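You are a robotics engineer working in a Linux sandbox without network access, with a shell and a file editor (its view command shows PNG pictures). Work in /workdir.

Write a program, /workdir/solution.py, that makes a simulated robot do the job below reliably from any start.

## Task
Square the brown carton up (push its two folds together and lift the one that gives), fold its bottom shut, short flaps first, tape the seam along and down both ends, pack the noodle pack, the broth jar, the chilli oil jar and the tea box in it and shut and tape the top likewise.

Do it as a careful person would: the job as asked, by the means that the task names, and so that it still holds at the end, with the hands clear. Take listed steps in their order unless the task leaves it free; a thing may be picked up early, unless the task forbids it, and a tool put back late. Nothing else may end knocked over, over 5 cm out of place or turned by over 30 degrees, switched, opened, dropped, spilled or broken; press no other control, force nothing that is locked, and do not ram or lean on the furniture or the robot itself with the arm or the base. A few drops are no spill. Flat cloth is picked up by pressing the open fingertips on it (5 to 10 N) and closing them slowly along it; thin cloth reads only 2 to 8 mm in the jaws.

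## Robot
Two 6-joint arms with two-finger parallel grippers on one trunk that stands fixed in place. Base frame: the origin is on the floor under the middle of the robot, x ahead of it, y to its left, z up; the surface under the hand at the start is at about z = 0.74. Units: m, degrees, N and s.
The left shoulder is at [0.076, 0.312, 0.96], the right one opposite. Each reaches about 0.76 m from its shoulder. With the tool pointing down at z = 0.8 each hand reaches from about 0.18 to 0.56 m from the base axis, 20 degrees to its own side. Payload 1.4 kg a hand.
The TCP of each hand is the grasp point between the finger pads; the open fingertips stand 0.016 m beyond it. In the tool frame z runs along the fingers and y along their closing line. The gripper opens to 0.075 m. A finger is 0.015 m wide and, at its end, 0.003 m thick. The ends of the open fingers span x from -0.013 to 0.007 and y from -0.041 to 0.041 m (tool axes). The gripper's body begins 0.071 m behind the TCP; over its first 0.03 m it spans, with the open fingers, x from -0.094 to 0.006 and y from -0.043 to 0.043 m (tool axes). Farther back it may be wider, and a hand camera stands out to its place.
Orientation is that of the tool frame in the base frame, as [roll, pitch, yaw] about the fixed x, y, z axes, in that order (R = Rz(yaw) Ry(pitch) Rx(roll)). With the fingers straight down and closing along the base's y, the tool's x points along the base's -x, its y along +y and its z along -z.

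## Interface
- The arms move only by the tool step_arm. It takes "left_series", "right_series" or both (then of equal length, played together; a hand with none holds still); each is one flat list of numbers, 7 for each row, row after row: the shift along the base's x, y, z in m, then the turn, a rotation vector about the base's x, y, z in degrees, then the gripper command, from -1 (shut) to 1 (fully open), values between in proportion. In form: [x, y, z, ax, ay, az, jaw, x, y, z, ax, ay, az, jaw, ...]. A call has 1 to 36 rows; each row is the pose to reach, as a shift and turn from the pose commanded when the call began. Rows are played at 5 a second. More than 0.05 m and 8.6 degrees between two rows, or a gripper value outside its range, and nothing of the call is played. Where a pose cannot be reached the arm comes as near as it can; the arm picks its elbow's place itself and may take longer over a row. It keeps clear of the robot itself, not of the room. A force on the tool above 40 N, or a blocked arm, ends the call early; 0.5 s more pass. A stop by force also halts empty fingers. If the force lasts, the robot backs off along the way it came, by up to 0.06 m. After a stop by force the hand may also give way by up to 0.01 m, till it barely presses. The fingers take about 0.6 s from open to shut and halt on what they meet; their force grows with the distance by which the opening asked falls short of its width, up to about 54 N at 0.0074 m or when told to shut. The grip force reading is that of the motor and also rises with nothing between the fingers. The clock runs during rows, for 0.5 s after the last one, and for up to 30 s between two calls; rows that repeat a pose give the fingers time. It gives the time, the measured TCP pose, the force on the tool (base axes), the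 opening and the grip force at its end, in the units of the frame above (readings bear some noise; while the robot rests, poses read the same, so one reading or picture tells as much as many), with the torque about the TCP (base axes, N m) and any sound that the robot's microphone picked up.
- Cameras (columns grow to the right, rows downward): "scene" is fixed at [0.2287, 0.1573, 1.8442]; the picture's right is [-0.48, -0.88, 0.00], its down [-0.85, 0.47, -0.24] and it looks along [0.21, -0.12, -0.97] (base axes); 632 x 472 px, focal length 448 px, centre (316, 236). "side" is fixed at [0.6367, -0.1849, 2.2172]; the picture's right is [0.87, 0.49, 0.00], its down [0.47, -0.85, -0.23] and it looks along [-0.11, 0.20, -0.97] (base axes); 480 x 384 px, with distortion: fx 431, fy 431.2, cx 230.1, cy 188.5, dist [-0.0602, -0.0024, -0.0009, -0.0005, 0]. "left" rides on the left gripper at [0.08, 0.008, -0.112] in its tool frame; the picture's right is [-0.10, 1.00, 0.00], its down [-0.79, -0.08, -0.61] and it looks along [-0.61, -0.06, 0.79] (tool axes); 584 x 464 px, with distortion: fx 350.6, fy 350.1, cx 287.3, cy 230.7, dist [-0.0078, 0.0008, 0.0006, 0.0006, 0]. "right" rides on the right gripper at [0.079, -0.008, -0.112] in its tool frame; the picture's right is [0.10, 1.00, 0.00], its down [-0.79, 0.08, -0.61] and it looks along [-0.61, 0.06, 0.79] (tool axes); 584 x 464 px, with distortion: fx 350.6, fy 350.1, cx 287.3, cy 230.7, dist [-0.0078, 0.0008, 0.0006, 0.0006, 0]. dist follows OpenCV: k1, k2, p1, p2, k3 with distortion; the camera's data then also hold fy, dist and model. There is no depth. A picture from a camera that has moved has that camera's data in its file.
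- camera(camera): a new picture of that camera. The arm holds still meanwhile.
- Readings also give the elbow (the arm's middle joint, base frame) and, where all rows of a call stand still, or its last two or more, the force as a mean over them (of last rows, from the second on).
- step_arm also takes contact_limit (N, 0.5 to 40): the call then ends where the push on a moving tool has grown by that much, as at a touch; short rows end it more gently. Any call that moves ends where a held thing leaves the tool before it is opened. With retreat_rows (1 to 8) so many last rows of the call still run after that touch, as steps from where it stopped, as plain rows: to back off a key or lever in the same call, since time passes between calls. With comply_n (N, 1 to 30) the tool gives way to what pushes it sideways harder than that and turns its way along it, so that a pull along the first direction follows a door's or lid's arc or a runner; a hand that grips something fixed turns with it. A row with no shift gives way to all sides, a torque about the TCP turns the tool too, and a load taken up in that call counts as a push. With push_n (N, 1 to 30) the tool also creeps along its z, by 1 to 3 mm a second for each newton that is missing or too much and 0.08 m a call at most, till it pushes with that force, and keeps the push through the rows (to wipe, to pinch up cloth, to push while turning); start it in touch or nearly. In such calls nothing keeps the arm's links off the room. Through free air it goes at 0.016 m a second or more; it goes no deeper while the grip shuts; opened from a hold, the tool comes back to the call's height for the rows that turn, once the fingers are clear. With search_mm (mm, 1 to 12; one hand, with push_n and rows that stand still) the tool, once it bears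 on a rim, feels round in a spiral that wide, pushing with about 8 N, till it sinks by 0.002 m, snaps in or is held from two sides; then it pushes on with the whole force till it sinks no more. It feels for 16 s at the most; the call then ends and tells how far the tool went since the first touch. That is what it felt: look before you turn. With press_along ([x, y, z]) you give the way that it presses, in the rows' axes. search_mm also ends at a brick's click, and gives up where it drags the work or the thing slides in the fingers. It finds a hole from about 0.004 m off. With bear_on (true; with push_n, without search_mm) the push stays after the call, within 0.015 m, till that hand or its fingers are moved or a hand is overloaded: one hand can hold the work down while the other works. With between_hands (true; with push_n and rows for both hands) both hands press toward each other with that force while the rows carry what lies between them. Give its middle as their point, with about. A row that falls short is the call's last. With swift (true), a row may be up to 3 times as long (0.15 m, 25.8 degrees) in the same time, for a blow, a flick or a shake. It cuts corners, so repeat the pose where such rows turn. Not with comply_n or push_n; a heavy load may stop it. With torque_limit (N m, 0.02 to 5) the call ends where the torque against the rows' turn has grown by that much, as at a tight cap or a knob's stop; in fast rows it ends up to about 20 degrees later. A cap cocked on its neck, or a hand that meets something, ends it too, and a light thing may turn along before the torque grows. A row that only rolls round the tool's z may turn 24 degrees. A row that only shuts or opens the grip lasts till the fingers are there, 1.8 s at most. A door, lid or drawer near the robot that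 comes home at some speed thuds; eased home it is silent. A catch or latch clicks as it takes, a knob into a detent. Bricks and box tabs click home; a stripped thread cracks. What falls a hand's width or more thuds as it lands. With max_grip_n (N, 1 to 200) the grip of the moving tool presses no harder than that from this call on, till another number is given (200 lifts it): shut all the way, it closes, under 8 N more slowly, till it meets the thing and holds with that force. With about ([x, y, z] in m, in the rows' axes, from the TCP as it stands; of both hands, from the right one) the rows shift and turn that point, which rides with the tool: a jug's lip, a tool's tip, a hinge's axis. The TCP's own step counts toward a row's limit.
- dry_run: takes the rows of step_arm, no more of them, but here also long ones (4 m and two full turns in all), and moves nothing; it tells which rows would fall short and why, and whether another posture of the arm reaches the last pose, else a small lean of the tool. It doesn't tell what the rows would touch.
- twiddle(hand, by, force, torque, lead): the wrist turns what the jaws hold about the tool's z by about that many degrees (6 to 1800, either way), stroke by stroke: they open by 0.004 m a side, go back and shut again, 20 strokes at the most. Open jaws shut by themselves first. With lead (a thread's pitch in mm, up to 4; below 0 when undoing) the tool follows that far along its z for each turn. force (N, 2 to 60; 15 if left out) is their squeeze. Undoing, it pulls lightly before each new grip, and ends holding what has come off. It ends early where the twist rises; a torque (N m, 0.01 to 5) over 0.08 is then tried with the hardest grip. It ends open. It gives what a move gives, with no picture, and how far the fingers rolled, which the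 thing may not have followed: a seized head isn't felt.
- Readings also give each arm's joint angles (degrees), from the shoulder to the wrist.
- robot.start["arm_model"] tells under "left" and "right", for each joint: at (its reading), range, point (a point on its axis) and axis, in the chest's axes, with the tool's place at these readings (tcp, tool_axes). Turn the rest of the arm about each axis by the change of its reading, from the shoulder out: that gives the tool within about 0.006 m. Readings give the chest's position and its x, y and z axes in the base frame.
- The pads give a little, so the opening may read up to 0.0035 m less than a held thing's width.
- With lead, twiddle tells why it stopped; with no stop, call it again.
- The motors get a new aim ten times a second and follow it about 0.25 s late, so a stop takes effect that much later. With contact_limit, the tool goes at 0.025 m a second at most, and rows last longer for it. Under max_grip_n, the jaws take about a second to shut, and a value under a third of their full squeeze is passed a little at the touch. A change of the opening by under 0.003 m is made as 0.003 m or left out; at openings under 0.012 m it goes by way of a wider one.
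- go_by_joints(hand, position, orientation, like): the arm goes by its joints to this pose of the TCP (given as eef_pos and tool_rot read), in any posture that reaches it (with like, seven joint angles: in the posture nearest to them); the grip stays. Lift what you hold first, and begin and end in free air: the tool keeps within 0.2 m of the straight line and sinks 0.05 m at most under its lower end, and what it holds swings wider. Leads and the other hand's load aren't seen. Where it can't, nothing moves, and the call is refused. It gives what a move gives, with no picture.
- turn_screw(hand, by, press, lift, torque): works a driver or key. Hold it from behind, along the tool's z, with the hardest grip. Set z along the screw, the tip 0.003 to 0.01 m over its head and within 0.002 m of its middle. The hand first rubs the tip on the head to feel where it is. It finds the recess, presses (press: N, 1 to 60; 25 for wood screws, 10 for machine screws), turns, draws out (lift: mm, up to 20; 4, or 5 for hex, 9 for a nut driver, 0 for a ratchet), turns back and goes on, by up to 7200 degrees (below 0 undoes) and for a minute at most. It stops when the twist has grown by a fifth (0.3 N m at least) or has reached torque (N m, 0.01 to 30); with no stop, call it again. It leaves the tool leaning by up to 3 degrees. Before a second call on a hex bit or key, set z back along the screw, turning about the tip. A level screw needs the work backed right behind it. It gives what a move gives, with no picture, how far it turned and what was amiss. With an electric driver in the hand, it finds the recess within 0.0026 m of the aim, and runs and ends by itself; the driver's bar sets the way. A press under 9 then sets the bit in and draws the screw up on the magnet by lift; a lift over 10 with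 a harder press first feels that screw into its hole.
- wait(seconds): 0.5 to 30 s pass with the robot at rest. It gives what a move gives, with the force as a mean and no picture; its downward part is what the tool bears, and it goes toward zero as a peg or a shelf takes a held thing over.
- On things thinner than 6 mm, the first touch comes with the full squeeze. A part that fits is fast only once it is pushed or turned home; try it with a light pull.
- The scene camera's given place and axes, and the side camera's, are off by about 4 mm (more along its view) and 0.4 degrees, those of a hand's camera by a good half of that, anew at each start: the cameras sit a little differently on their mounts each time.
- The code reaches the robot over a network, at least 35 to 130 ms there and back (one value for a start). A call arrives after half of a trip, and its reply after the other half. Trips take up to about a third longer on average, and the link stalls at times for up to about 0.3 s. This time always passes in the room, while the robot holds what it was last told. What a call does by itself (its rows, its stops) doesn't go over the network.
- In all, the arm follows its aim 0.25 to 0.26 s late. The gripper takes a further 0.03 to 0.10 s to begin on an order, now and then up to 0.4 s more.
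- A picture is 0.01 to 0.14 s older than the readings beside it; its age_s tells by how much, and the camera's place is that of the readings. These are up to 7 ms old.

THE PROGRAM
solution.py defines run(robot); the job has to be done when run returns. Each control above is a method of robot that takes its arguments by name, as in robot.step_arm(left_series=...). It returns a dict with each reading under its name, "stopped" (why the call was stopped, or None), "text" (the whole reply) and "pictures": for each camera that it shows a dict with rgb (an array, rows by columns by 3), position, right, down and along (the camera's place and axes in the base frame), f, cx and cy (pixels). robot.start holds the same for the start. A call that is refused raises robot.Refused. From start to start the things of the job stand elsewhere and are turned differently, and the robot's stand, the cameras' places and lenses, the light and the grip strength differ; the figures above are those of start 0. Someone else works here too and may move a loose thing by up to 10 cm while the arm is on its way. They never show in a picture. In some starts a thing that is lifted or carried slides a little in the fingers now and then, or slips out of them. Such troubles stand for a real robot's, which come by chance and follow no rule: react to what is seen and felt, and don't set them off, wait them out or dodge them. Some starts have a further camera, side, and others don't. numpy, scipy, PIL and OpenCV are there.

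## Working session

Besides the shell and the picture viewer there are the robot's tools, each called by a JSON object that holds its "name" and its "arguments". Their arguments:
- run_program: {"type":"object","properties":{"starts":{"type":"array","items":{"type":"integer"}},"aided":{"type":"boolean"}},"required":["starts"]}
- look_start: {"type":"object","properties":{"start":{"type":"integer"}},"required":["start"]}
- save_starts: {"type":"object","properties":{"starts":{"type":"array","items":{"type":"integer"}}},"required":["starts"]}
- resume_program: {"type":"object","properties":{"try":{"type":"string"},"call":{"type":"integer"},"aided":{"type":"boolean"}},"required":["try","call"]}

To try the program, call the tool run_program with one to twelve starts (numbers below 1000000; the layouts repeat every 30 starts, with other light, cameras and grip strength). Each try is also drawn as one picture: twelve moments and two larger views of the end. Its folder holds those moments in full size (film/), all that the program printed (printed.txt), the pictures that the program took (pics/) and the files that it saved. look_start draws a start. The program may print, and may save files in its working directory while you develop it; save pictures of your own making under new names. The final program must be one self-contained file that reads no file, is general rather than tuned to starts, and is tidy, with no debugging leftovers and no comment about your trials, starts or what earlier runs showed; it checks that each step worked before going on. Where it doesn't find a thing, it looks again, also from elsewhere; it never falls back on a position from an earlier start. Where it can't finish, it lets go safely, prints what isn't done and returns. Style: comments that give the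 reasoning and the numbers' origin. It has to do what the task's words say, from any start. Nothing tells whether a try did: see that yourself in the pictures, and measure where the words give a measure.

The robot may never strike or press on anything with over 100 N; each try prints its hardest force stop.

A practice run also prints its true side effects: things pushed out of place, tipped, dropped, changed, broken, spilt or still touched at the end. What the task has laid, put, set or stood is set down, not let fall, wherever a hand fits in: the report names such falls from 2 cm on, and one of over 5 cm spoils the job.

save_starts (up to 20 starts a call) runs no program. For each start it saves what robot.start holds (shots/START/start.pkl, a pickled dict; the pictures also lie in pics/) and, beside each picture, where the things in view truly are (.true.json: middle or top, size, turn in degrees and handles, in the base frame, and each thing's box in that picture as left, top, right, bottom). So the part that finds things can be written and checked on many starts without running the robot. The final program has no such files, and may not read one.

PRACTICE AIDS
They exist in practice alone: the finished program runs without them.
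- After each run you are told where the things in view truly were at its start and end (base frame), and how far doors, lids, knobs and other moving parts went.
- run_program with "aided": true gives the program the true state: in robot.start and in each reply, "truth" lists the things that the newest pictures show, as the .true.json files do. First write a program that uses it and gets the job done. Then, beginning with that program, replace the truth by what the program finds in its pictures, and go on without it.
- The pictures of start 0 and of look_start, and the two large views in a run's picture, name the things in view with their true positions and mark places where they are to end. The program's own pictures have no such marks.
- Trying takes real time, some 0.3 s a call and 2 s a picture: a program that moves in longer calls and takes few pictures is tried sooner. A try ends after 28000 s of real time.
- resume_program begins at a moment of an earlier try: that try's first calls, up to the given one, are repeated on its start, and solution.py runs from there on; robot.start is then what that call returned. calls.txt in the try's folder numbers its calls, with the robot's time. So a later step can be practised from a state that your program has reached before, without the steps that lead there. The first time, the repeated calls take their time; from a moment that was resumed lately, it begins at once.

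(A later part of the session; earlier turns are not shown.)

```bash
cd /workdir; cat src/g_handle.py src/h_carton.py
```

```text
# ---------------------------------------------------------------- picking and placing

# The gun in its own axes: the roller, its centre of weight, and the handle just behind the roll.
ROLLER, GUN_WEIGHT, HANDLE = vec(0.141, -0.05, 0), vec(0.012, -0.005, 0.005), vec(-0.044, -0.0174, 0.004)


class Grasp:
    """A pose of the TCP in a thing's axes, with the width between the jaws there."""

    def __init__(self, p, R, width, spare=0.03):
        self.pose, self.width, self.open = (p, R), width, min(0.075, width + spare)


def grasps(thing):
    """The ways to take a thing by two of its sides, the steepest first."""
    if thing.name == 'tape gun':
        ways = list(itertools.product((0, 0.025), (10, 15, 25, 35, 42), (-1, 1)))
        # Where the handle points away, the hand leans over the roll as far as its body clears it.
        ways += [(0.025, -10, -1), (0.025, -10, 1), (0.025, -25, 1)]
        return [Grasp(HANDLE - back * X, tool(Ry(-tilt) @ -Z, side * X), 0.022) for back, tilt, side in ways]
    found = []
    for tilt in sorted(range(-165, 181, 15), key=abs) + [22, -22, 38, -38, 52, -52]:
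        fingers = Ry(-tilt) @ -Z
        # The TCP goes 18 mm in from where the fingers' line enters the thing.
        depth = (thing.size / 2 / np.maximum(abs(fingers), 1e-6)).min() - 0.018
        found += [Grasp(-depth * fingers, tool(fingers, side * cross(fingers, Y)), thing.size[1]) for side in (1, -1)]
    # At the end of its reach the hand lies so flat that only a grip near the top keeps the camera up.
    edge = vec(-0.008 if not thing.period else 0.018 - thing.size[0] / 2, 0, thing.size[2] / 2 - 0.01)
    return found + [Grasp(edge, tool(Ry(-tilt) @ -Z, -X), thing.size[1]) for tilt in (45, 50, 55, 59, 62)]


def alike(thing, pose):
    """The poses in which a thing looks the same as in a given one."""
    return [(pose[0], pose[1] @ Rz(a)) for a in np.arange(0, 360, thing.period or 10)]


def turned_at(grasp, poses, angles):
    """Poses turned on the table about the place where a grasp holds them."""
    return [(p + R @ grasp.pose[0] - Rz(a) @ R @ grasp.pose[0], Rz(a) @ R) for p, R in poses for a in angles]


def ease(room, pose, grasp, touching=False):
    """Degrees of slack with which a hand takes a thing at a pose, comes and goes; 0 if it cannot."""
    p, R = compose(pose, grasp.pose)
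    if R[2, 2] > -0.4 or abs(R[2, 1]) > 0.3:
        return 0
    joints = []
    for there in (p, p - 0.05 * R[:, 2], p + 0.03 * Z):
        joints.append(room.hand.solve(there, R))
        if slack(joints[-1]) < (4 if there is p else -4):
            return 0
    if not touching and any((room.gaps(q, grasp.open) < (0.008, 0.03, 0.005)).any() for q in joints[:2]):
        return 0
    return slack(joints[0])


def easiest(room, poses, grasp):
    return max(((ease(room, pose, grasp), pose) for pose in poses), key=lambda e: e[0])


def fits(scene, thing, pose):
    """Whether a thing would have 3 cm to spare all round at a pose."""
    points = placed([thing.dots], *pose)[0]
    return all(Solid(part).gap(points, 0) > 0.03 for part in scene.parts(thing))


def places(scene, thing, side, avoid=()):
    """Free upright poses on one side of the table, within the bounds that the stand leaves."""
    solids = [Solid(p) for p in scene.parts(thing)]
    for x, y in itertools.product(np.arange(0.28, 0.68, 0.02), side * np.arange(0.2, 0.5, 0.02)):
        for yaw in np.arange(0, thing.period or 1, 10):
            pose = vec(x, y, TABLE + thing.size[2] / 2), Rz(yaw)
            points = placed([thing.dots], *pose)[0]
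            low, high = points.min(0), points.max(0)
            if (low[0] > 0.245 and high[0] < 0.69 and low[1] > scene.sides[0] + 0.01 and high[1] < scene.sides[1] - 0.01
                    and all(s.gap(points, 0) > 0.003 for s in avoid)
                    and all(s.gap(points, 0) > 0.03 for s in solids if (s.low < high + 0.03).all() and (s.high > low - 0.03).all())):
                yield pose


def beyond(thing, pose=None):
    """The leaflet is at least this far, if a hand keeps to the robot's side of a thing."""
    return max(0.66, placed([thing.dots], *(pose or thing.pose()))[0][:, 0].max() + 0.03)


def plan_move(scene, hand, thing, goals, back=0):
    """For the first of some goals that can be reached: the pose taken, the grasp, the pose left."""
    room, starts = scene.room(hand, thing, back=max(back, beyond(thing))), []
    # Where no square grip is in reach, the shutting jaws turn a packet toward themselves.
    for askew in [(0,)] + [(-a, a) for a in (10, 15, 20, 24, 28) if thing.period in (90, 180)]:
        starts = starts or [(grasp, pose) for grasp in grasps(thing) for merit, pose
                            in [easiest(room, turned_at(grasp, alike(thing, thing.pose()), askew), grasp)] if merit]
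    for goal in goals if starts else ():
        for grasp, start in starts:
            merit, end = easiest(room, alike(thing, goal), grasp)
            if merit:
                return start, grasp, end
    return None


def plan_staging(scene, hand, thing, wanted, near, area):
    """A move to a place outside an area and near a point, where the thing can be taken as wanted."""
    room = scene.room(hand, thing)
    spots = sorted(places(scene, thing, hand.sign, area), key=lambda pose: norm(pose[0][:2] - near))
    return plan_move(scene, hand, thing, (spot for spot in spots if not wanted
                                          or any(easiest(room, alike(thing, spot), g)[0] > 12 for g in wanted)))


def pick(scene, hand, thing, pose, grasp):
    """Take a thing and lift it; False if it has to be planned anew, because it was not there."""
    hand.point = TCP
    p, R = compose(pose, grasp.pose)
    scene.reach({hand: (p - 0.05 * R[:, 2], R)}, jaw=opening(0.075 if thing.size[1] < 0.06 else grasp.open),
                back=beyond(thing))
    # A last look from close by tells where it is against the fingers, and whether it was moved.
    before, yaw = thing.centre, thing.yaw
    fit = scene.follow(thing, [scene.shoot(scene.cameras[hand.side], thing)], thing.spread)
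    if fit.good:
        thing.state = fit.state
    elif norm(thing.missed - before) > 0.01:        # else it has been found here again since
        thing.missed = before
        scene.locate(thing)
    turned = wrap(thing.yaw - yaw, thing.period) if thing.period else 0
    if norm(thing.centre - before) > 0.015 or abs(turned) > 10:
        return False
    pose = pose[0] + thing.centre - before + fit.good * 0.8 * fit.sag * Z, Rz(turned) @ pose[1]
    p, R = compose(pose, grasp.pose)
    hand.go(To(p - 0.04 * R[:, 2], R, jaw=opening(grasp.open)), To(p, speed=0.08))
    if norm(hand.at - hand.aim) < 0.018:            # else a finger has landed on it
        scene.rig.settle(hand)
        # The gun needs the hardest grip against its overhang; packets and jars need little.
        hand.go(To(jaw=-1, time=1.0), rest=0.4, max_grip_n=200 if thing is scene.gun else 12)
    if hand.jaw > -1 or not grasp.width - 0.012 < hand.width < grasp.width + 0.005:
        hand.go(To(jaw=opening(grasp.open), time=0.8), To(p - 0.05 * R[:, 2]))
        return False
    # Shutting centres the thing between the jaws.
    centre, axes = compose(inverse(hand.tcp), pose)
    nominal = inverse(grasp.pose)
    thing.grip = vec(centre[0], nominal[0][1], centre[2]), nominal[1]
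    hand.held, thing.taken = thing, thing.taken + [pose]
    thing.gauged = scene.gauge(hand) if thing is scene.gun else None
    hand.load = thing.weight, compose(thing.grip, (GUN_WEIGHT if thing is scene.gun else TCP, np.eye(3)))[0]
    hand.go(To(p + 0.03 * Z, speed=0.06))
    if not hand.holds:
        raise Slipped
    return True


def forget_load(hand):
    if hand.held:
        hand.held.grip = None
    hand.held, hand.load = None, (0.0, TCP)


def release(scene, hand, pose, width):
    """Set down what the hand holds, just below it, and open the jaws to a width."""
    thing, (p, R) = hand.held, compose(pose, inverse(hand.held.grip))
    hand.go(To(p + 0.006 * Z, R, speed=0.06), To(p, push=-1.5 * Z, speed=0.03), rest=0.4)
    if not hand.holds:
        raise Slipped
    thing.rest = np.eye(3)
    thing.put(pose[0], heading(pose[1][:, 0]))
    forget_load(hand)
    hand.go(To(hand.at, push=0 * Z, time=0.4), To(jaw=opening(width), time=0.6), rest=0.4)


def put_down(scene, hand, pose, grasp):
    hand.point = TCP
    p, R = compose(pose, inverse(hand.held.grip))
    scene.reach({hand: (p + 0.03 * Z, R)}, back=max(beyond(hand.held), beyond(hand.held, pose)))
    release(scene, hand, pose, grasp.open)
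    hand.go(To(p - 0.05 * R[:, 2] + 0.01 * Z, speed=0.1))


def put_aside(scene, hand, near, best=()):
    """Set what a hand holds down: at a best pose, out of the way near a point, or where it was taken."""
    thing = hand.held
    room, grasp = scene.room(hand, thing), Grasp(*inverse(thing.grip), hand.width)
    spots = [pose for pose in best if fits(scene, thing, pose)] + sorted(
        places(scene, thing, hand.sign, work_area(scene)), key=lambda pose: norm(pose[0][:2] - near))
    put_down(scene, hand, next((spot for spot in spots if ease(room, spot, grasp) > 8), thing.pose()), grasp)


def retrying(scene, hand, thing, step):
    """Repeat a step with a thing until it says that it is done; find the thing anew after a mishap."""
    for _ in range(8):
        try:
            if step():
                return
        except (Slipped, Lost):
            forget_load(hand)
            hand.point = TCP
            hand.go(To(hand.aim + 0.03 * Z, push=0 * Z, jaw=1))
            scene.rest(hand)
            scene.find([thing], [scene.shoot(c) for c in scene.fixed + [scene.cameras[hand.side]]], [hand])
    raise Stuck(f'the {thing.name} cannot be handled')


def carry_out(scene, hand, thing, plan):
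    start, grasp, end = plan
    if not pick(scene, hand, thing, start, grasp):
        return False
    put_down(scene, hand, end, grasp)
    return True


def plan_pick(scene, hand, thing, wanted):
    room = scene.room(hand, thing, back=beyond(thing))
    return next(((pose, grasp) for grasp in wanted
                 for merit, pose in [easiest(room, alike(thing, thing.pose()), grasp)] if merit), None)


def take(scene, hand, thing, wanted, near, area=()):
    """Get a thing into the hand in a wanted grasp, setting it down near a point first if need be."""
    plan = plan_pick(scene, hand, thing, wanted)
    if plan:
        return pick(scene, hand, thing, *plan)
    plan = plan_staging(scene, hand, thing, wanted, near, area)
    if not plan:
        raise Lost(f'the {thing.name} is out of reach')
    carry_out(scene, hand, thing, plan)
    return False


def hand_for(scene, thing):
    """The packets stand on the left, the jars and the gun on the right."""
    return scene.left if thing.period in (90, 180) else scene.right


def work_area(scene):
    """Where carton and hands will go: squared and turned over, swung round, taped, and pulled in."""
    carton, heights = scene.carton, (0.6, 0.9)
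    area = [block((0.18, 0.56), (-0.365, 0.365), heights), drum(*FLAT_AT[:2], heights, 0.47),
            drum(0.6, -0.125, heights, 0.2), drum(*TAPE_AT[:2], heights, 0.34)]
    if carton.state[SHEAR] < 20:
        corners = np.vstack(carton.parts()) - carton.centre
        area.append(np.vstack([level(c, z) + 1.1 * corners for c in (carton.centre, FLAT_AT) for z in heights]))
    return [Solid(part) for part in area]


def packing_grasps(thing):
    """From above and shallow, so that the hand fits into the carton: (tilt, off the middle, depth)."""
    tilt, off, depth = {'noodle pack': (-3, 0.018, 0.004), 'broth jar': (10, 0, 0.015),
                        'chilli oil jar': (11, 0, 0.01), 'tea box': (12, 0, 0.01)}[thing.name]
    return [Grasp(vec(off, 0, thing.size[2] / 2 - depth), tool(Ry(-tilt) @ -Z, -X), thing.size[1])]


def in_area(thing, pose, area):
    return any(s.gap(placed([thing.dots], *pose)[0], 0) < -0.008 for s in area)


def plan_aside(scene, thing, area):
    hand = hand_for(scene, thing)
    if thing is scene.gun:
        # Where the jars have taken all the room, it goes back to a place that it came from.
        plans = (plan_move(scene, hand, thing, [pose], beyond(thing, pose)) for pose in thing.taken[::-1]
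                 if fits(scene, thing, pose) and not in_area(thing, pose, area))
        return plan_staging(scene, hand, thing, [], vec(0.42, -0.45), area) or next(filter(None, plans), None)
    # Best is a place near the robot, from which it can later be taken from straight above.
    near = vec(0.3, 0.45 * hand.sign)
    return (plan_staging(scene, hand, thing, packing_grasps(thing), near, area)
            or plan_staging(scene, hand, thing, [], near, area))


def clear_away(scene):
    """Move the things that stand where the carton will be worked on to the sides."""
    area = work_area(scene)
    for _ in range(12):
        things = [scene.gun] + sorted((t for t in scene.goods if t in scene.known), key=lambda t: t.centre[0])
        things = [t for t in things if in_area(t, t.pose(), area)]
        if not things:
            return
        thing = next((t for t in things if plan_aside(scene, t, area)), None)
        if not thing:
            raise Stuck(f'there is no room for the {things[0].name}')

        def step():
            plan = plan_aside(scene, thing, area)
            return not plan or carry_out(scene, hand_for(scene, thing), thing, plan)
        retrying(scene, hand_for(scene, thing), thing, step)
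    raise Stuck('the table cannot be cleared')


# ---------------------------------------------------------------- setting the carton up

# Where the arms have the most slack: to square the carton, to fold and pack it, and to tape it.
FLAT_AT, FOLD_AT, TAPE_AT = vec(0.42, 0, TABLE), vec(0.35, 0, TABLE), vec(0.48, -0.04, TABLE)
TAPE_YAW = 150                      # the seam then points just inside the left shoulder


def leaning(out, angle, camera=None):
    """Tool axes with the fingers pointing down and the hand leaning toward a level direction."""
    return tool(-cosd(angle) * Z - sind(angle) * out, out if camera is None else camera)


def from_above(hand, p):
    """Tool axes as nearly upright as the reach to a point on the table allows."""
    back = level(mount(hand.side) - p)
    return leaning(unit(back), np.interp(norm(back), (0.4, 0.6), (5, 27)), -X)


def back_off(scene, shifts):
    """Hands that press on something ease off where they are, then move by given shifts."""
    scene.rig.go({h: [To(h.at, push=0 * Z, time=0.6), To(h.at + shift, speed=0.1)] for h, shift in shifts.items()})


def watch(scene, **free):
    """See where the carton is; its walls' angle and its flaps' may be left open by some degrees."""
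    spread = scene.carton.spread.copy()
    spread[SHEAR], spread[BOTTOM:TOP], spread[TOP:] = (free.get(k, 0) for k in ('shear', 'bottom', 'top'))
    hands = [h for h in scene.hands if not h.held]
    try:
        return scene.locate(scene.carton, spread, hands)
    except Lost:
        scene.rest(*hands)
        scene.find([scene.carton], [scene.shoot(c) for c in scene.fixed], hands)
        return scene.locate(scene.carton, spread, hands)


def drag(scene):
    """Slide the flat carton under two fingertips to the middle, its bottom flaps toward the robot."""
    carton, (left, right) = scene.carton, scene.hands
    spots = block(np.linspace(-0.15, 0.15, 11), np.linspace(-0.09, 0.09, 7), (0,))
    for _ in range(10):
        watch(scene)
        shift, twist = level(FLAT_AT - carton.centre), wrap(-90 - carton.yaw)
        if norm(shift) < 0.028 and abs(twist) < 8:
            return
        # Only the middle has been cleared for swinging it round.
        twist = np.clip(twist, *vec(-1, 1) * (65 if norm(shift) < 0.04 else 10))
        tracks = np.array([level(carton.centre + k * shift, TABLE + 0.008) + spots @ Rz(carton.yaw + k * twist).T
                           for k in np.linspace(0, 1, 5)])
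        # The tips grip card only when steep, so they go where they stay near their shoulders,
        # over the table, and far enough apart for the hands.
        far = [np.linalg.norm(tracks[..., :2] - mount(h.side)[:2], axis=2).max(0).clip(0.45)
               + (0.28 - tracks[..., 0].min(0)).clip(0) * 9 for h in scene.hands]
        apart = (tracks[:, :, None, 1] - tracks[:, None, :, 1]).min(0)
        cost = np.maximum(far[0][:, None], far[1]) + 5 * (0.17 - apart).clip(0) - 0.2 * apart
        ways = {h: tracks[:, k] for h, k in zip(scene.hands, np.unravel_index(cost.argmin(), cost.shape))}
        left.point = right.point = TIP
        scene.reach({h: (w[0] + 0.035 * Z, from_above(h, w[0])) for h, w in ways.items()}, jaw=-1)
        scene.rig.go({h: [To(w[0], speed=0.06), To(push=-7 * Z)] for h, w in ways.items()}, rest=0)
        # Pressed with 7 N, it takes 2.5 N to slide.
        time = max(0.3, *(norm(w[1] - w[0]) / 0.07 for w in ways.values()))
        scene.rig.go({h: [To(b, from_above(h, b), push=-7 * Z + 2.5 * (b - a) / (norm(b - a) + 0.001), time=time)
                          for a, b in zip(w, w[1:])] for h, w in ways.items()})
        scene.rig.insist()
        back_off(scene, {h: 0.07 * Z + 0.04 * h.sign * Y for h in scene.hands})
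        carton.put(carton.centre + shift, carton.yaw + twist)
    raise Stuck('the flat carton cannot be brought to the middle')


def open_out(scene, height):
    """Push the flat carton's folds together and lift the right one; False if it did not give.

    The right tip meets its fold at a height over the table, on the upper of the two layers.
    The creases spring back by about 47 degrees, so the walls go on to 135.
    """
    carton, rig, (left, right) = scene.carton, scene.rig, scene.hands
    u, v = Rz(carton.yaw)[:, :2].T
    middle, out = level(carton.centre), {left: -u, right: u}
    folds = {h: middle + (LONG + SHORT) / 2 * out[h] for h in out}
    left.point = right.point = TIP
    scene.reach({h: (level(folds[h] + 0.025 * out[h], TABLE + 0.035),
                     tool(-sind(50) * out[h] + 0.1 * v - cosd(50) * Z, -v)) for h in out}, jaw=-1)
    rig.go({h: [To(level(h.aim, TABLE - 0.002), push=-2 * Z, speed=0.04)] for h in out}, rest=0.4)
    if max(abs(h.at[2] - TABLE) for h in out) > 0.018:
        back_off(scene, {h: 0.06 * Z for h in out})
        return False                # a tip has come down on something
    z, lift = {left: left.at[2] + 0.002, right: right.at[2] + height}, dict.fromkeys(out, 0)
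    rig.go({h: [To(level(folds[h] + 0.012 * out[h], z[h]), push=0 * Z)] for h in out})
    rig.settle(left, right, within=0.001)
    # Only a light touch leaves the tips free to be brought to their heights.
    for force in (2, 2, 2, 4, 9):
        rig.go({h: [To(level(folds[h], z[h]), push=lift[h] * Z - force * out[h], time=0.8)] for h in out}, rest=0.4)
        folds = {h: h.at for h in out}
        lift = {h: lift[h] + np.clip(250 * (z[h] - h.at[2]), -1, 1) for h in out}
        note('tips', force, *[f'{1000*(h.at[2]-z[h]):.1f}' for h in out])
    corner, hinge = left.at, right.at - SHORT * u

    def arc(angle):
        return hinge + (SHORT - 0.005) * (cosd(angle) * u + sind(angle) * Z) + 0.005 * cosd(min(angle, 90)) * u
    # Nearly flat, the push has next to no lever, so it starts hard and eases as the walls rise.
    steps = ((0, 21), (3, 21), (7, 20), (14, 17), (22, 12), (30, 9))
    done = rig.go({left: [To(corner, push=force * u + (lift[left] - angle / 15) * Z, time=1.2) for angle, force in steps],
                   right: [To(arc(angle), push=lift[right] * Z - force * u, time=1.2) for angle, force in steps]}, rest=0.4)
    # The fold goes round the lower hinge. Were the carton lifted flat, it would be 10 mm farther out.
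    radius = norm(cross(right.at - hinge - (left.at - corner) @ u * u, v))
    note('radius', 1000*radius, 1000*(right.at-hinge), 1000*(left.at-corner), cstate())
    if not done or not -0.012 < radius - SHORT < 0.005:
        rig.go({left: [To(left.at, push=0 * Z, time=1.5)], right: [To(right.at, push=-u, time=1), To(arc(5) + 0.01 * u, push=0 * Z, speed=0.06)]})
        back_off(scene, {h: 0.06 * Z + 0.04 * out[h] for h in out})
        return False
    rig.go({left: [To(push=4 * u - 2 * Z, time=1.2), To(push=2 * u - 2 * Z)],
            right: [To(arc(42), push=-4 * u, time=1.2)]
            + [To(arc(a), push=-2 * (sind(a) * u - cosd(a) * Z), speed=0.07) for a in range(55, 136, 10)]})
    rig.wait(12)                    # the creases creep for about 10 s
    right.go(*[To(arc(a), push=0 * Z, speed=0.05) for a in range(125, 64, -10)])
    back_off(scene, {h: 0.06 * out[h] + 0.04 * Z for h in out})
    carton.state[SHEAR] = 88
    carton.put(hinge - LONG / 2 * u, carton.yaw)
    return True


def square_up(scene):
    carton = scene.carton
    for height in (0.007, 0.008, 0.006, 0.009, 0.007, 0.005):
        drag(scene)
        if open_out(scene, height):
            watch(scene, shear=15)
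            if carton.state[SHEAR] > 70:
                return
            break
        scene.rest()
        scene.review()
        clear_away(scene)
    raise Stuck('the carton does not open out')


def stand_up(scene):
    """Pinch the upper bottom flap and swing the tube onto its top end."""
    carton, (left, right) = scene.carton, scene.hands

    def pinch(frame, pitch):
        # The fingers slant in from the right, which keeps the wrist clear of its ends.
        return frame @ tool(cosd(35) * (Ry(-pitch) @ -Z) + sind(35) * Y, -Y)
    frame = Rz(carton.yaw + 90)
    top = carton.centre + frame @ vec(0, -SHORT / 2 * cosd(carton.state[SHEAR]), HALF[0])
    p, R = top + frame @ vec(-HINGE[0] - 0.05, -0.02, 0.015), pinch(frame, 65)
    right.point = TCP
    scene.travel({left: resting(left), right: right.joints(p - 0.06 * R[:, 2], R)}, jaw=1)
    right.go(To(p, speed=0.06))
    scene.rig.settle(right)
    right.go(To(jaw=-1, time=1), rest=0.6, max_grip_n=20)
    end = FOLD_AT + vec(HALF[0], -0.02, 0.208)
    # It rolls over its far edge, and goes sideways only once it hangs: a drag would shear it.
    aside = p[1] + 0.005 - end[1]
    right.go(*[To(end + vec(x, y, z), pinch(np.eye(3), pitch), speed=0.08, spin=25) for pitch, x, y, z in (
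        (45, -0.035, aside, 0.012), (20, -0.015, aside, 0.04), (0, 0, aside, 0.03), (-3, 0, 0, 0.02))],
        To(end - 0.003 * Z, push=-2 * Z, speed=0.03), rest=0.4)
    right.go(To(right.at, push=0 * Z), To(jaw=opening(0.04), time=0.8), To(right.at - 0.06 * right.R[:, 2], speed=0.08))
    carton.posture = 'bottom up'
    carton.put(FOLD_AT, -90)
    watch(scene, shear=15, bottom=4)


# ---------------------------------------------------------------- the standing carton


def seam(carton):
    """The level directions along the seam, to the left, and across it, away from the robot."""
    along = Rz(wrap(carton.yaw - 90, 180) + 90) @ X
    return along, cross(along, Z)


def cage(scene, place, yaw, diagonal=None):
    """Take two opposite corners between the open fingers and slide the carton to a place.

    Yaw is the seam's heading there. The left hand takes the far corner if the diagonal is 1 and
    the near one if it is -1; by default, that which keeps the hands most nearly side by side.
    """
    carton, rig = scene.carton, scene.rig
    start, first = level(carton.centre), heading(seam(carton)[0])
    diagonal = diagonal or (1 if first + yaw > 180 else -1)
    # The tips go 20 mm under the walls' top, and the hands lean enough to clear standing flaps.
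    z, width = carton.centre[2] + HINGE[1] - 0.02, 0.055

    def hold(hand, k, gap=0.0, skew=0.0):
        now = first + k * (yaw - first)
        frame = Rz(now) @ np.diag([hand.sign, -hand.sign * diagonal, 1])
        # The wrists have slack only when they lean to their own sides, however the corner faces.
        slant = np.clip(diagonal * (now - 90 - 8 * hand.sign), 21, 65)
        corner = frame @ vec(HALF[1] + skew, HALF[0], 0)
        p = corner + frame @ vec(gap - width / 2 * sind(slant), gap - width / 2 * cosd(slant), 0)
        return (level(start + k * (place - start) + p, z), leaning(frame @ Rz(slant) @ X, 49),
                -2.5 * unit(corner))
    # Where the walls are not yet square, the corners stand out along the seam.
    skew = SHORT / 2 * abs(cosd(carton.state[SHEAR]))
    for hand in scene.hands:
        hand.point = TIP - 0.013 * X        # the fingertips' upper edge, which leads
    scene.reach({h: hold(h, 0, 0.02, skew)[:2] for h in scene.hands}, jaw=opening(width))
    rig.go({h: [To(hold(h, 0, 0, skew)[0], speed=0.05), To(*hold(h, 0), time=1)] for h in scene.hands}, rest=0.4)
    time = max(0.2, norm(level(place - start)) / 0.07 / 4, abs(yaw - first) / 20 / 4)
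    rig.go({h: [To(*hold(h, k), time=time) for k in (0.25, 0.5, 0.75, 1)] for h in scene.hands}, rest=0.4)
    rig.insist()
    back_off(scene, {h: hold(h, 1, 0.025)[0] - hold(h, 1)[0] + 0.015 * Z for h in scene.hands})
    carton.put(place, carton.yaw + yaw - first)


def bring(scene, place, yaw):
    """Slide the standing carton until it is seen at a place, with its seam at a heading."""
    carton = scene.carton
    for tolerance in (1, 1, 1.3, 1.6):
        watch(scene)
        twist = yaw - heading(seam(carton)[0])
        if norm(level(carton.centre - place)) < 0.02 * tolerance and abs(twist) < 4.5 * tolerance:
            return
        cage(scene, place, yaw + np.clip(twist / 2, -2, 2))        # it trails the hands by 0 to 4 degrees
    raise Stuck('the carton cannot be brought into place')


def quarter_turn(scene):
    """Clasp the carton by its end walls, lift it, roll the wrists and set it on its next face.

    The tips have friction only within 15 degrees of square to the wall. So flat, the hands clear
    the table for a quarter of a turn.
    """
    carton, rig = scene.carton, scene.rig
    along, across = seam(carton)
    lying = carton.posture == 'lying'
    # Near its centre of weight, and just high enough for the hands' bodies.
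    offset = 0.014 * across + 0.016 * Z if lying else -0.02 * Z
    start = carton.centre + offset
    end = level(FOLD_AT, TABLE + (HINGE[0] if lying else HALF[0])) + turn(-90 * along) @ offset

    def clasp(hand, share, z, roll, gap=0.0):
        out = hand.sign * unit(along + share * (Y - along))
        return (level(start + share * (end - start), z) + (HALF[1] + 0.002 + gap) * out,
                leaning(out, np.interp(z, (start[2], 0.86), (78, 81)), Ry(roll) @ -X), -7.5 * out)
    scene.left.point = scene.right.point = TIP
    scene.reach({h: clasp(h, 0, start[2], 90, 0.03)[:2] for h in scene.hands}, jaw=-1)
    rig.go({h: [To(clasp(h, 0, start[2], 90)[0], speed=0.04), To(*clasp(h, 0, start[2], 90))] for h in scene.hands}, rest=0.4)
    # Its corners sweep 0.12 m round the tips.
    way = ((0.1, 0.875, 88), (0.5, 0.885, 45), (1, 0.86, 0), (1, end[2] - 0.003, -3))
    rig.go({h: [To(*clasp(h, *stop), speed=0.05, spin=30) for stop in way] for h in scene.hands}, rest=0.4)
    back_off(scene, {h: 0.04 * h.sign * Y + 0.01 * Z for h in scene.hands})
    carton.posture = 'upright' if lying else 'lying'
    carton.put(FOLD_AT, -90)


def upper_face(scene):
    """Colours at 12 places along the carton's upper face: near side, either side of the middle, far side."""
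    carton, (along, across) = scene.carton, seam(scene.carton)
    middle = level(carton.centre, np.vstack(carton.parts())[:, 2].max() + 0.001)
    return scene.sight(middle + np.linspace(-0.095, 0.095, 12)[:, None, None] * along
                       + vec(-0.052, -0.008, 0.008, 0.052)[:, None] * across, 0.9)[0]


def taped_share(face):
    """How much of a face's middle line is taped. Tape is more orange than card or, in its gloss, paler."""
    contrast = face[:, 1:3, None] - face[:, None, ::3]
    contrast[..., 2] = contrast[..., 2].clip(0)
    return np.mean(np.linalg.norm(contrast, axis=3).min(2).max(1) > 0.055)


def turn_over(scene):
    """Turn the taped carton onto its bottom. Its outline is alike either way up, but its inside is shaded."""
    carton = scene.carton
    scene.review()
    clear_away(scene)
    bring(scene, FOLD_AT, 90)
    light = np.median(upper_face(scene)[:, ::3, 2])
    for _ in range(6):
        quarter_turn(scene)
        watch(scene)
        face = upper_face(scene)
        shaded = np.median(face[..., 2]) < light - 0.15        # by about 0.3
        carton.posture = 'upright' if shaded else 'bottom up' if taped_share(face) > 0.5 else 'lying'
        note('face', carton.posture, light, np.median(face[..., 2]), taped_share(face))
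        if shaded:
            return
        watch(scene) if carton.posture == 'lying' else bring(scene, FOLD_AT, 90)
    raise Stuck('the carton cannot be turned over')
```

```bash
cd /workdir; cat src/i_fold.py src/j_tape.py src/k_pack.py
```

```text
# ---------------------------------------------------------------- folding


class Lid:
    """The upper end of the standing carton, where it was last seen."""

    def __init__(self, carton):
        self.carton = carton
        self.along, self.across = seam(carton)
        self.middle = carton.centre + HINGE[1] * Z

    def at(self, along, across, up):
        """A place by its distances from the middle of the shut short flaps."""
        return self.middle + along * self.along + across * self.across + up * Z

    def flap(self, out):
        """Where the carton's state has the angle of the flap on one side."""
        sides = np.array([-Z, X, Z, -X]) @ self.carton.pose()[1].T
        return (BOTTOM if self.carton.posture == 'bottom up' else TOP) + int((sides @ out).argmax())

    def angles(self, out):
        """The angles of the flap on one side and of the one that faces it."""
        return self.carton.state[[self.flap(out), self.flap(-out)]]

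    def expect(self, angle, *sides):
        self.carton.state[[self.flap(out) for out in sides]] = angle

    def look(self, scene):
        """See the carton and the angles of these flaps anew."""
        watch(scene, **{'bottom' if self.carton.posture == 'bottom up' else 'top': 12})
        return Lid(self.carton)

    def glimpse(self, scene):
        """See the carton anew between hands that stay where they are, if enough of it shows."""
        with contextlib.suppress(Lost):
            fit = scene.locate(self.carton)
            note('glimpse', cstate(), f'sup {fit.support:.2f} n{fit.count}')
        return Lid(self.carton)


class Flap:
    """The way of a fingertip that folds a flap.

    It is given by a place on the hinge, the level way out from the carton, and a function of the
    flap's angle that gives the tool's axes. Toward the end, the tip may slide along the hinge.
    """

    def __init__(self, hinge, out, axes, slide=0):
        self.hinge, self.out, self.axes, self.slide = hinge, out, axes, slide

    def turned(self, angle):
        return turn(angle * cross(self.out, Z))

    def pose(self, angle, gap=0.005, radius=0.053):
        """The tip runs on the outer face, 17 mm from the flap's edge."""
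        return (self.hinge + self.slide * np.interp(angle, (25, 80), (0, 1))
                + self.turned(angle) @ (radius * Z + gap * self.out), self.axes(angle))

    def place(self, p):
        """How far in from the hinge and above it a point is."""
        return (self.hinge - p) @ self.out, p[2] - self.hinge[2]

    def tamed(self, push, give, angle, radius):
        """A push less what would slide a springy tip far up or down the flap, once its friction yields.

        A tip that has slid toward the hinge, where it lacks lever, may be pushed up the harder.
        """
        out, up = self.turned(angle) @ self.out, self.turned(angle) @ Z
        slide = give @ up - give @ out * (up @ give @ out) / (out @ give @ out)
        return push - up * (slide @ push - np.clip(slide @ push, -0.015, max(0.002, 0.028 - radius / 2))) / (slide @ up)

    def way_out(self, angle):
        """The tip follows the flap as it springs back, and leaves."""
        back = np.linspace(angle - 12, 0.4 * angle, 4)
        return [To(*self.pose(a), push=0 * Z, speed=0.05) for a in back] + [
            To(self.pose(back[-1])[0] + 0.03 * Z + 0.07 * self.out)]


def crease(scene, flaps, until, push, now=0, slope=0):
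    """Hands that are at their flaps fold them up to an angle; gives the angle, or 0 if they met nothing.

    Push has the force with which each hand starts. A hand that has no flap holds against the
    other, and what more that takes of it goes downward by a slope.
    """
    rig, first, out, load, most = scene.rig, dict(push), next(iter(flaps.values())).out, 0, 0
    rig.go({h: [To(*flap.pose(now, 0.012), speed=0.06)] for h, flap in flaps.items()}, rest=0.2)
    rig.settle(*(h for h in flaps if not h.push.any()), within=0.004)
    for _ in range(int((until - now) / 14) + 7):
        before, goal = now, min(now + 14, until)
        if not rig.go({h: [To(*flaps[h].pose(goal) if h in flaps else (), push=push[h], speed=0.04)] for h in push}):
            break
        slid = sum(level(h.at - h.aim) for h in push if h not in flaps)
        inward, up = np.mean([flap.place(h.at - slid) for h, flap in flaps.items()], 0)
        radius = np.hypot(inward, up)
        now = np.degrees(np.arctan2(inward, up) + np.arctan(0.005 / radius))
        load = np.mean([-h.force @ flap.turned(now) @ flap.out for h, flap in flaps.items()])
        most = max(most, load)
        TRACE.append(f'{now:.0f}:{load:.1f}'+''.join(f'/{h.force@out:.0f},{h.force[2]:.0f}' for h in push if h not in flaps)); note(*[np.round(x,1) for h in push for x in (h.force,1000*(h.at-h.aim))],cstate().split('shear')[-1])
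        # Each step starts from the force that the last one took, so the soft arms do not lag.
        for h in push:
            if h in flaps:
                force = flaps[h].tamed(flaps[h].turned(min(10, now - before)) @ h.force, h.give, min(now + 7, until), radius)
                push[h] = force * min(1.15 if now - before < 5 else 1, 14 / norm(force))
            else:
                push[h] = first[h] + np.clip((h.force - first[h]) @ out, -2, 9) * (out - slope * Z)
        if now > until - (6 if load < 12 else 10) or radius < 0.025 or load < 0.5 < most - 2.5:
            break
    if now > 80:
        # A little more force takes them to their ends, however the carton has slid.
        rig.go({h: [To(*flap.pose(until), push=h.force - 3 * flap.turned(until) @ flap.out, time=0.8)] for h, flap in flaps.items()})
    note(*TRACE); TRACE.clear()
    return now if load > 1 else 0           # a crease takes 2.5 N at the least


def square_tube(scene):
    """Bring the tube to its place with its walls square or a little beyond.

    Short of square, it falls flat again at the least push.
    """
    carton = scene.carton
    for _ in range(5):
        shear = carton.state[SHEAR]
        if 87 < shear < 103 and norm(level(carton.centre - FOLD_AT)) < 0.03 and abs(heading(seam(carton)[0]) - 90) < 12:
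            return
        cage(scene, FOLD_AT, 90, 1 if shear > 100 else -1)
        carton.state[SHEAR] = 90
        watch(scene, shear=10)
    raise Stuck('the carton does not stay square')


def fold_shorts(scene):
    """Both hands fold the short flaps together, so that their pushes balance.

    A flap stays at 0.6 of the angle at which it was held for 10 s. At the bottom they go to their
    creases' end, to stay shut; at the top the goods are in the way.
    """
    carton = scene.carton
    until = 152 if carton.posture == 'bottom up' else 100
    for _ in range(3):
        square_tube(scene)
        lid = Lid(carton)
        # The hands start nearly level, where their tips have friction, and push along the
        # diagonal that squares the tube.
        aside = 0.025 * (carton.posture == 'bottom up' and carton.state[SHEAR] < 92)
        flaps = {h: Flap(lid.at(h.sign * HALF[1], -h.sign * aside, 0), h.sign * lid.along,
                         lambda a, h=h: leaning(h.sign * lid.along, np.interp(a, (0, 55, 100, 150), (70, 42, 36, 19))))
                 for h in scene.hands}
        scene.left.point = scene.right.point = TIP
        scene.reach({h: flap.pose(0, 0.035) for h, flap in flaps.items()}, jaw=opening(0.04))
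        angle = crease(scene, flaps, until, {h: 3 * unit(lid.middle - flap.hinge) - 0.5 * Z for h, flap in flaps.items()})
        scene.rig.wait(10)
        note(cstate())
        scene.rig.go({h: flap.way_out(angle or until) for h, flap in flaps.items()})
        carton.state[SHEAR] = 90    # the flaps between the walls keep them square from now on
        lid.expect(0.6 * angle, lid.along, -lid.along)
        if min(lid.look(scene).angles(lid.along)) > 40 and angle > until - 12:
            return
    raise Stuck('the short flaps do not stay folded')


def long_flaps(scene, lid, aside=0):
    """The hands' ways on the long flaps: the left one's on the far flap, the right one's in line with it."""
    return {scene.left: Flap(lid.at(0.02, HALF[0], 0.004), lid.across,
                             lambda a: tool(-Z - (0.6 - a / 150) * lid.across - 0.8 * lid.along, lid.along)),
            scene.right: Flap(lid.at(0.02, -HALF[0], 0.004), -lid.across,
                              lambda a: leaning(Rz(a / 8) @ -lid.across, 58 - a / 4, Rz(-a / 5) @ -lid.across), -aside * lid.along)}


def push_longs(scene, lid):
    """Crease the near flap and fold the far one, each against the other hand.

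    A crease gives at about 8 N and takes no more as it goes on, so of two flaps that are pushed
    alike only one would fold. The hand that holds against it pushes at half the lever.
    """
    rig, (left, right) = scene.rig, scene.hands
    flaps = long_flaps(scene, lid)
    far, near = flaps[left], flaps[right]
    left.point = right.point = TIP
    scene.reach({left: far.pose(0, 0.035, 0.032), right: near.pose(0, 0.035)}, jaw=-1)
    if max(lid.angles(lid.across)) < 25:
        left.go(To(*far.pose(5, 0.005, 0.032), speed=0.05), rest=0)
        if crease(scene, {right: near}, 62, {left: -5 * far.out - Z, right: -5 * near.out - Z}) < 45:
            return False
        lid.expect(35, near.out)
    rig.go({left: [To(*far.pose(0, 0.012), push=0 * Z, time=1.5)],
            right: [To(near.pose(lid.angles(near.out)[0] - 2, 0.005, 0.032)[0], near.axes(0), push=0 * Z, time=1.5)]})
    if crease(scene, {left: far}, 90, {left: -5 * far.out - Z, right: -4 * near.out - 2.5 * Z}, slope=0.8) < 75:
        return False
    lid.expect(90, far.out)
    back_off(scene, {right: 0.03 * near.out + 0.02 * Z})
    return True


def push_near(scene, lid):
    """The left hand clamps the carton by its far flap, and the right one folds the near flap."""
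    left, right = scene.hands
    clamp = 20 if scene.carton.posture == 'upright' else 12     # bottom up, it stands on its open flaps
    for _ in range(3):
        lid = lid.glimpse(scene)            # it has slid by up to 25 mm under the pushes
        near, now = long_flaps(scene, lid, 0.055)[right], max(0, lid.angles(-lid.across)[0] - 10)
        scene.rig.go({left: [To(lid.at(0.045, 0.022, 0.006), leaning(lid.along, 38), push=-clamp * Z, time=1.2)],
                      right: [To(*near.pose(now, 0.03), time=1.2)]}, rest=0)
        angle = crease(scene, {right: near}, 90, {right: near.turned(now) @ lid.across * (3 if now else 5.5)}, now)
        if angle > 80:
            lid.expect(90, near.out)
            return True
        back_off(scene, {right: 0.05 * Z + 0.02 * near.out})
        right.go(To(*near.pose(0, 0.035, 0.09)))
    return False


def lock_shorts(scene, lid):
    """Fold the far flap over short flaps that stand half open, which would jam it.

    Leaning by 49 degrees, the right hand's underside is a level bar from its heel to its tip, long
    enough to hold both short flaps down. From 45 degrees on, the long flap holds them itself.
    """
    rig, (left, right) = scene.rig, scene.hands
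    heel, toe = vec(-0.094, 0, -0.055), TIP - 0.013 * X
    far = Flap(lid.at(0.005, HALF[0], 0.004), lid.across,
               lambda a: tool(-Z - (0.8 - a / 200) * lid.across - lid.along, lid.along), 0.05 * lid.along)

    def bar(s, z, lean, aside=-0.024):
        return lid.at(s, aside, z), leaning(-lid.along, lean, Z)
    left.point, right.point = TIP, heel
    scene.reach({right: bar(-0.07, 0.095, 68), left: far.pose(0, 0.035)}, jaw=-1)
    # The heel goes first, so that the toe clears the other flap's edge.
    right.go(To(*bar(-0.07, 0.035, 70), speed=0.06), To(*bar(-0.066, 0, 72), push=-3 * Z, speed=0.04),
             To(*bar(-0.043, 0, 72), push=-3 * Z + 0.5 * lid.along, speed=0.03))
    nshow('heel',right); note(cstate())
    right.point = (heel + toe) / 2
    right.go(To(*bar(0.008, -0.002, 47), push=-6 * Z, spin=15), To(*bar(0.004, -0.008, 45), push=-18 * Z, time=1.2))
    nshow('bar',right); note(cstate());
    for _ in range(3):
        angle = crease(scene, {left: far}, 52, {left: -5 * lid.across - Z, right: 4 * lid.across - 18 * Z})
        nshow(f'far {angle:.0f}'); note(cstate())
        if angle > 38:
            break
        # The tip has gone over the flap's edge, and tries again from outside.
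        left.go(To(left.at, push=0 * Z, time=0.6), To(level(left.at, lid.middle[2] + 0.09)),
                To(*far.pose(0, 0.035, 0.09)), To(*far.pose(0, 0.035)))
    else:
        return False
    # The right hand makes room, and goes on to clamp the carton by the short flap at its own end.
    held = left.force
    right.point = TIP
    rig.go({left: [To(left.at, push=0.6 * held)],
            right: [To(right.at, push=-2 * Z, time=0.8), To(*bar(0.03, 0.025, 42, -0.03), push=0 * Z, speed=0.06),
                    To(*bar(-0.07, 0.025, 35, -0.035), speed=0.1), To(*bar(-0.07, 0, 35, -0.035), push=-15 * Z, time=1.2)]})
    nshow('hop'); note(cstate())
    angle = crease(scene, {left: far}, 90, {left: held, right: 2 * lid.across - 15 * Z}, angle)
    nshow(f'far {angle:.0f}'); note(cstate())
    if angle < 75:
        return False
    near = long_flaps(scene, lid)[right]
    rig.go({left: [To(lid.at(0.045, 0.022, 0.006), leaning(lid.along, 38), push=-12 * Z, time=1.2)],
            right: [To(right.at, push=0 * Z, time=0.6), To(*bar(-0.09, 0.1, 35, -0.035))]})
    lid.expect(90, lid.along, -lid.along, far.out)
    scene.reach({right: near.pose(0, 0.035)})
    return True


def fold_longs(scene):
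    """Fold the long flaps. Let go after 8 s, they stay about half shut."""
    carton = scene.carton
    for _ in range(4):
        locking = carton.posture == 'upright' and Lid(carton).angles(seam(carton)[1])[0] < 35
        bring(scene, *((FOLD_AT + 0.012 * X, 115) if locking else (TAPE_AT, TAPE_YAW)))
        lid = Lid(carton)
        done = (lock_shorts if locking else push_longs)(scene, lid) and push_near(scene, lid)
        scene.rig.wait(8)
        note(cstate())
        scene.rig.go({h: [To(h.at + 0.04 * Z + 0.015 * h.sign * lid.across, push=0 * Z, time=1.5),
                          To(h.at + 0.07 * Z + 0.05 * h.sign * lid.across)] for h in scene.hands})
        for out in (lid.across, -lid.across):
            lid.expect(min(lid.angles(out)[0], 50), out)
        if min(lid.look(scene).angles(lid.across)) > 30 and done:
            return
    raise Stuck('the long flaps do not stay folded')


TRACE=[]


# ---------------------------------------------------------------- taping

# With the camera toward the gun's nose the wrist has slack all along the seam.
TAPING_GRASP = Grasp(HANDLE, tool(Ry(-15) @ -Z, X), 0.022)


def hold_shut(scene, lid):
    """The left hand comes down astride the long flaps' edges; whether it has pressed both shut."""
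    left = scene.left
    left.point = TIP
    scene.reach({left: (lid.at(0.04, 0, 0.085), leaning(lid.along, 40))}, jaw=opening(0.06))
    left.go(To(lid.at(0.04, 0, 0.04), speed=0.05), To(lid.at(0.04, 0, 0.025), push=-9 * Z, jaw=opening(0.044)),
            To(lid.at(0.04, 0, 0.008), push=-16 * Z, jaw=opening(0.032), speed=0.04), rest=0.6)
    nshow('astride',left); note(cstate())
    return norm(cross(left.at - left.aim, lid.along)) < 0.013       # along the seam they may slide


class Taping:
    """One pass of the gun: up the right end, along the seam and down the left end.

    The tape rips audibly as it comes off the roll, and snaps when the roller gets 8 cm from where
    it last stuck. It sticks only on shut flaps, and within 15 mm of the seam.
    """

    WALL, TOP = HALF[1] + 0.013, 0.017          # for the roller's middle; it is 22 mm thick

    def __init__(self, scene):
        self.scene, self.hand, self.lid = scene, scene.right, Lid(scene.carton)
        self.aside = 0                          # how far the arm errs across the seam
        self.holds = False                      # whether tape has got onto the flaps
        # The top's tape goes down to the bottom's, at half the wall's height. Pressed on, the roller
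        # ends 7 mm under its aim at the first end and 3 mm over it at the second.
        self.low = (-0.029, -0.041) if scene.carton.posture == 'upright' else (-0.05, -0.055)

    @property
    def position(self):
        return (self.hand.at - self.lid.middle) @ self.lid.along

    def axes(self, lean):
        nose, across = -cosd(lean) * Z - sind(lean) * self.lid.along, self.lid.across
        return np.column_stack([nose, cross(nose, across), -across]) @ self.scene.gun.grip[1].T

    def to(self, s, z, push=0 * Z, **pace):
        # The handle leans ahead more and more, so that the roller leads at the second end too,
        # and on the flaps the arm trails more and more toward the robot.
        share = np.interp(s, (-0.06, 0.09), (0, 1))
        return To(self.lid.at(s, 0.004 * share * (z > 0) - 0.001 - self.aside, z), self.axes(60 * share), push=push, **{'speed': 0.035, **pace})

    def roll(self, *stops, rips=0, may_snap=False):
        done, heard = self.hand.go(*stops), self.scene.rig.heard
        a = self.hand.at - self.lid.middle
        note(f"{a@self.lid.along*1e3:.0f},{a@self.lid.across*1e3:.0f},{a[2]*1e3:.0f} F{self.hand.force@self.lid.along:.1f},{self.hand.force[2]:.1f}" + ' R' * heard.count(' rip') + ' SNAP' * ('snap' in heard), gunerr(), cstate().split('shear')[-1])
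        if not self.hand.holds:
            raise Slipped
        return done and (may_snap or 'snap' not in heard) and heard.count(' rip') >= rips

    def approach(self):
        """Bring the roller near the right end, and see where it truly is."""
        scene, hand = self.scene, self.hand
        for again in (False, True):
            hand.point = compose(scene.gun.grip, (ROLLER, np.eye(3)))[0]
            stop = self.to(-self.WALL - 0.025, self.low[0])
            scene.reach({hand: (stop.p, stop.R)})
            if again or not scene.regauge(hand):        # a slip of 5 degrees makes 15 mm
                break
        self.aside = scene.misplacement(hand) @ self.lid.across
        note(gunerr(), f'aside {1000*self.aside:.1f}')

    def lay(self):
        """Roll the tape on and cut it. The roller would jump at the corners, so it is lifted round them."""
        to, roll, wall, top, low = self.to, self.roll, self.WALL, self.TOP, self.low
        left, lid, along = self.scene.left, self.lid, self.lid.along
        if not roll(to(-wall, low[0]), to(-wall, low[0], 5.5 * along, time=1), may_snap=True):
            return False
        first = self.position
        if not roll(to(first, 0.001, 5.5 * along), rips=1, may_snap=True):
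            return False
        self.holds = True
        if not roll(to(first - 0.002, 0.001, time=0.6), to(first - 0.006, top + 0.019), to(first + 0.027, top + 0.017),
                    to(first + 0.027, top, -7 * Z, time=1.2), to(-0.055, top, -7 * Z), rips=1):
            return False
        # The tape now holds the flaps, and the left hand only has to keep the carton from sliding.
        aside = lid.at(0.01, 0.054, 0.006)
        left.go(To(push=0 * Z), To(left.aim + 0.03 * Z, speed=0.06),
                To(aside + 0.03 * Z, tool(-Z - 0.89 * lid.across - 0.63 * along, along) @ Rz(10), jaw=-1),
                To(aside, speed=0.05), To(push=-18 * Z))
        if not roll(*[to(s, top, -7 * Z, speed=0.04) for s in np.linspace(-0.03, 0.1, 6)], rips=3):
            return False
        if not roll(to(0.1, top + 0.004, time=0.6), to(wall + 0.01, top + 0.006), to(wall + 0.01, -0.006),
                    to(wall, -0.006, -5 * along, time=0.8)):
            return False
        if not roll(to(self.position, low[1], -5 * along), rips=1, may_snap=True):
            return False
        # Tipping the handle back brings the blade onto the tape.
        for lean in (50, 42, 34, 26):
            if not roll(To(R=self.axes(lean), spin=20)):
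                break
        note('cut', 'snap' in self.scene.rig.heard)
        return True

    def run(self):
        """Whether the pass went well. The hands leave the carton in any case."""
        scene, lid, (left, right) = self.scene, self.lid, self.scene.hands
        try:
            self.approach()
            done = hold_shut(scene, lid) and self.lay()
        finally:
            back_off(scene, {right: 0.025 * unit(level(right.at - lid.middle)) + 0.01 * Z})
            back_off(scene, {left: 0.05 * Z + 0.02 * lid.across})
            scene.rest(left)
        right.go(To(level(right.aim, max(right.aim[2], lid.middle[2] + 0.05))))
        if done:
            lid.expect(90, lid.along, -lid.along, lid.across, -lid.across)
        return done


def tape(scene):
    """Tape the upper seam, and lay the gun down."""
    carton, gun, (left, right), passes = scene.carton, scene.gun, scene.hands, []

    def step():
        bring(scene, TAPE_AT, TAPE_YAW)
        scene.rest(left)
        if not take(scene, right, gun, [TAPING_GRASP], vec(0.36, -0.36), [Solid(drum(*TAPE_AT[:2], (0.6, 0.9), 0.32))]):
            return False
        watch(scene)
        in_place = norm(level(carton.centre - TAPE_AT)) < 0.045
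        passes.append(Taping(scene))
        done = in_place and passes[-1].run()
        put_aside(scene, right, vec(0.42, -0.45), gun.taken[:carton.posture == 'upright'])
        if in_place and not any(taping.holds for taping in passes):
            fold_longs(scene)       # the tape has not stuck, so they did not shut
            return False
        watch(scene)
        share = taped_share(upper_face(scene))
        note('taped', done, share, cstate())
        return done and share > 0.7
    retrying(scene, right, gun, step)


def put_back(scene):
    """Lay the gun where it was first taken from."""
    gun, right = scene.gun, scene.right
    home = p, R = gun.taken[0]
    back = beyond(gun, home)
    # At the edge of reach, a little off will do.
    goals = [(p + shift * unit(level(mount('right') - p)), Rz(yaw) @ R) for shift in (0, 0.012, 0.024) for yaw in (0, -8, 8)]

    def step():
        scene.locate(gun, free=[right])
        if norm(gun.centre - p) < 0.035 and abs(wrap(gun.yaw - heading(R[:, 0]))) < 18:
            return True
        if not fits(scene, gun, home):
            bring(scene, FOLD_AT + 0.04 * Y, 90)
            scene.rest(scene.left)
        room = scene.room(right, gun, back=back)
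        wanted = [grasp for grasp in grasps(gun) if easiest(room, goals, grasp)[0]]
        plan = plan_move(scene, right, gun, goals, back) or wanted and plan_staging(scene, right, gun, wanted, p[:2], ())
        if not plan:
            raise Lost('the place of the tape gun is out of reach')
        carry_out(scene, right, gun, plan)
        scene.rest(right)
        return False
    retrying(scene, right, gun, step)


# ---------------------------------------------------------------- packing

# Each thing's place along and across the seam (m), its heading from the seam's, and by how many
# degrees the hand leans it toward the robot. The hands then pass walls and neighbours by 6 mm.
SLOTS = {'noodle pack': (0.016, 0.033, 180, 19), 'broth jar': (-0.077, 0, 0, 0),
         'chilli oil jar': (-0.021, -0.037, -90, 0), 'tea box': (0.039, -0.032, -90, 0)}
FLOOR = TABLE + 0.01                # two layers of card that lie loosely


def slot(carton, thing, leant=True):
    """A thing's pose in the carton; leant, it stands on its near lower edge."""
    along, across = seam(carton)
    s, l, yaw, lean = SLOTS[thing.name]
    R = Rz(heading(along) + yaw)
    edge = -thing.size[1] / 2 * across - thing.size[2] / 2 * Z
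    tip = turn(-lean * leant * along)
    return level(carton.centre + s * along + l * across, FLOOR + thing.size[2] / 2) + edge - tip @ edge, tip @ R


def lower_in(scene, hand, thing):
    """Set what the hand holds into its slot; False, and out again, if it meets something on the way."""
    carton, hand.point = scene.carton, TCP
    over = (HINGE[0] + FLAP + 0.025 + carton.centre[2] - FLOOR) * Z
    p, R = compose(slot(carton, thing), inverse(thing.grip))
    scene.reach({hand: (p + over, R)})
    before = carton.centre
    with contextlib.suppress(Lost):
        scene.locate(carton)
    note('moved', 1000*(carton.centre-before), cstate())
    if norm(carton.centre - before) > 0.015:
        return False
    p, R = compose(slot(carton, thing), inverse(thing.grip))
    # In steps of 3 cm, a hand that lands on an edge presses with 12 N at the most.
    for k in np.linspace(1, 0.05, 7):
        hand.go(To(p + k * over, R, speed=0.06))
        if not hand.holds:
            raise Slipped
        note(thing.name, np.round(1000*(hand.at-hand.aim)), hand.width, cstate().split('shear')[-1], itemerr(hand))
        if hand.at[2] - hand.aim[2] > 0.012:
            hand.go(To(p + over, speed=0.08))
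            return False
        if k > 0.8:
            scene.rig.settle(hand)
    release(scene, hand, slot(carton, thing), thing.size[1] + 0.009)
    note('released', np.round(1000*(hand.at-p)), hand.width, cstate().split('shear')[-1])
    hand.go(To(p - 0.025 * R[:, 2] * vec(0, 0, 1) - 0.012 * R[:, 2] * vec(1, 1, 0), speed=0.04), To(p + over - 0.02 * Z, speed=0.08))
    return True


def in_slot(scene, thing):
    """Whether something other than the carton's floor shows where a thing should stand."""
    span = np.linspace(-0.3, 0.3, 5)
    points = placed([block(span, span, (0.5,)) * thing.size], *slot(scene.carton, thing, False))[0]
    names = scene.sight(points[:, None], 0.4)[1]
    note('in slot', thing.name, np.mean(names == NAMES.index('card')))
    return np.mean(names == NAMES.index('card')) < 0.75


def pack(scene):
    for thing in scene.goods:
        hand = hand_for(scene, thing)
        if thing not in scene.known:
            continue

        def step():
            if hand.held and norm(level(scene.carton.centre - FOLD_AT)) > 0.04:
                put_aside(scene, hand, vec(0.32, 0.4 * hand.sign))          # both hands have to fetch the carton
            if not hand.held:
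                bring(scene, FOLD_AT, 90)
                scene.rest()
                area = [Solid(block((0.2, 0.5), (-0.2, 0.2), (0.6, 0.9)))]
                if not take(scene, hand, thing, packing_grasps(thing), vec(0.32, 0.3 * hand.sign), area):
                    return False
            watch(scene)
            if norm(level(scene.carton.centre - FOLD_AT)) > 0.04 or not lower_in(scene, hand, thing):
                return False
            scene.known.remove(thing)
            scene.rest(hand)
            if not in_slot(scene, thing):
                raise Lost(f'the {thing.name} is not in the carton')
            return True
        retrying(scene, hand, thing, step)
        checkpoint(thing.name[:3])
    note(packed())
```

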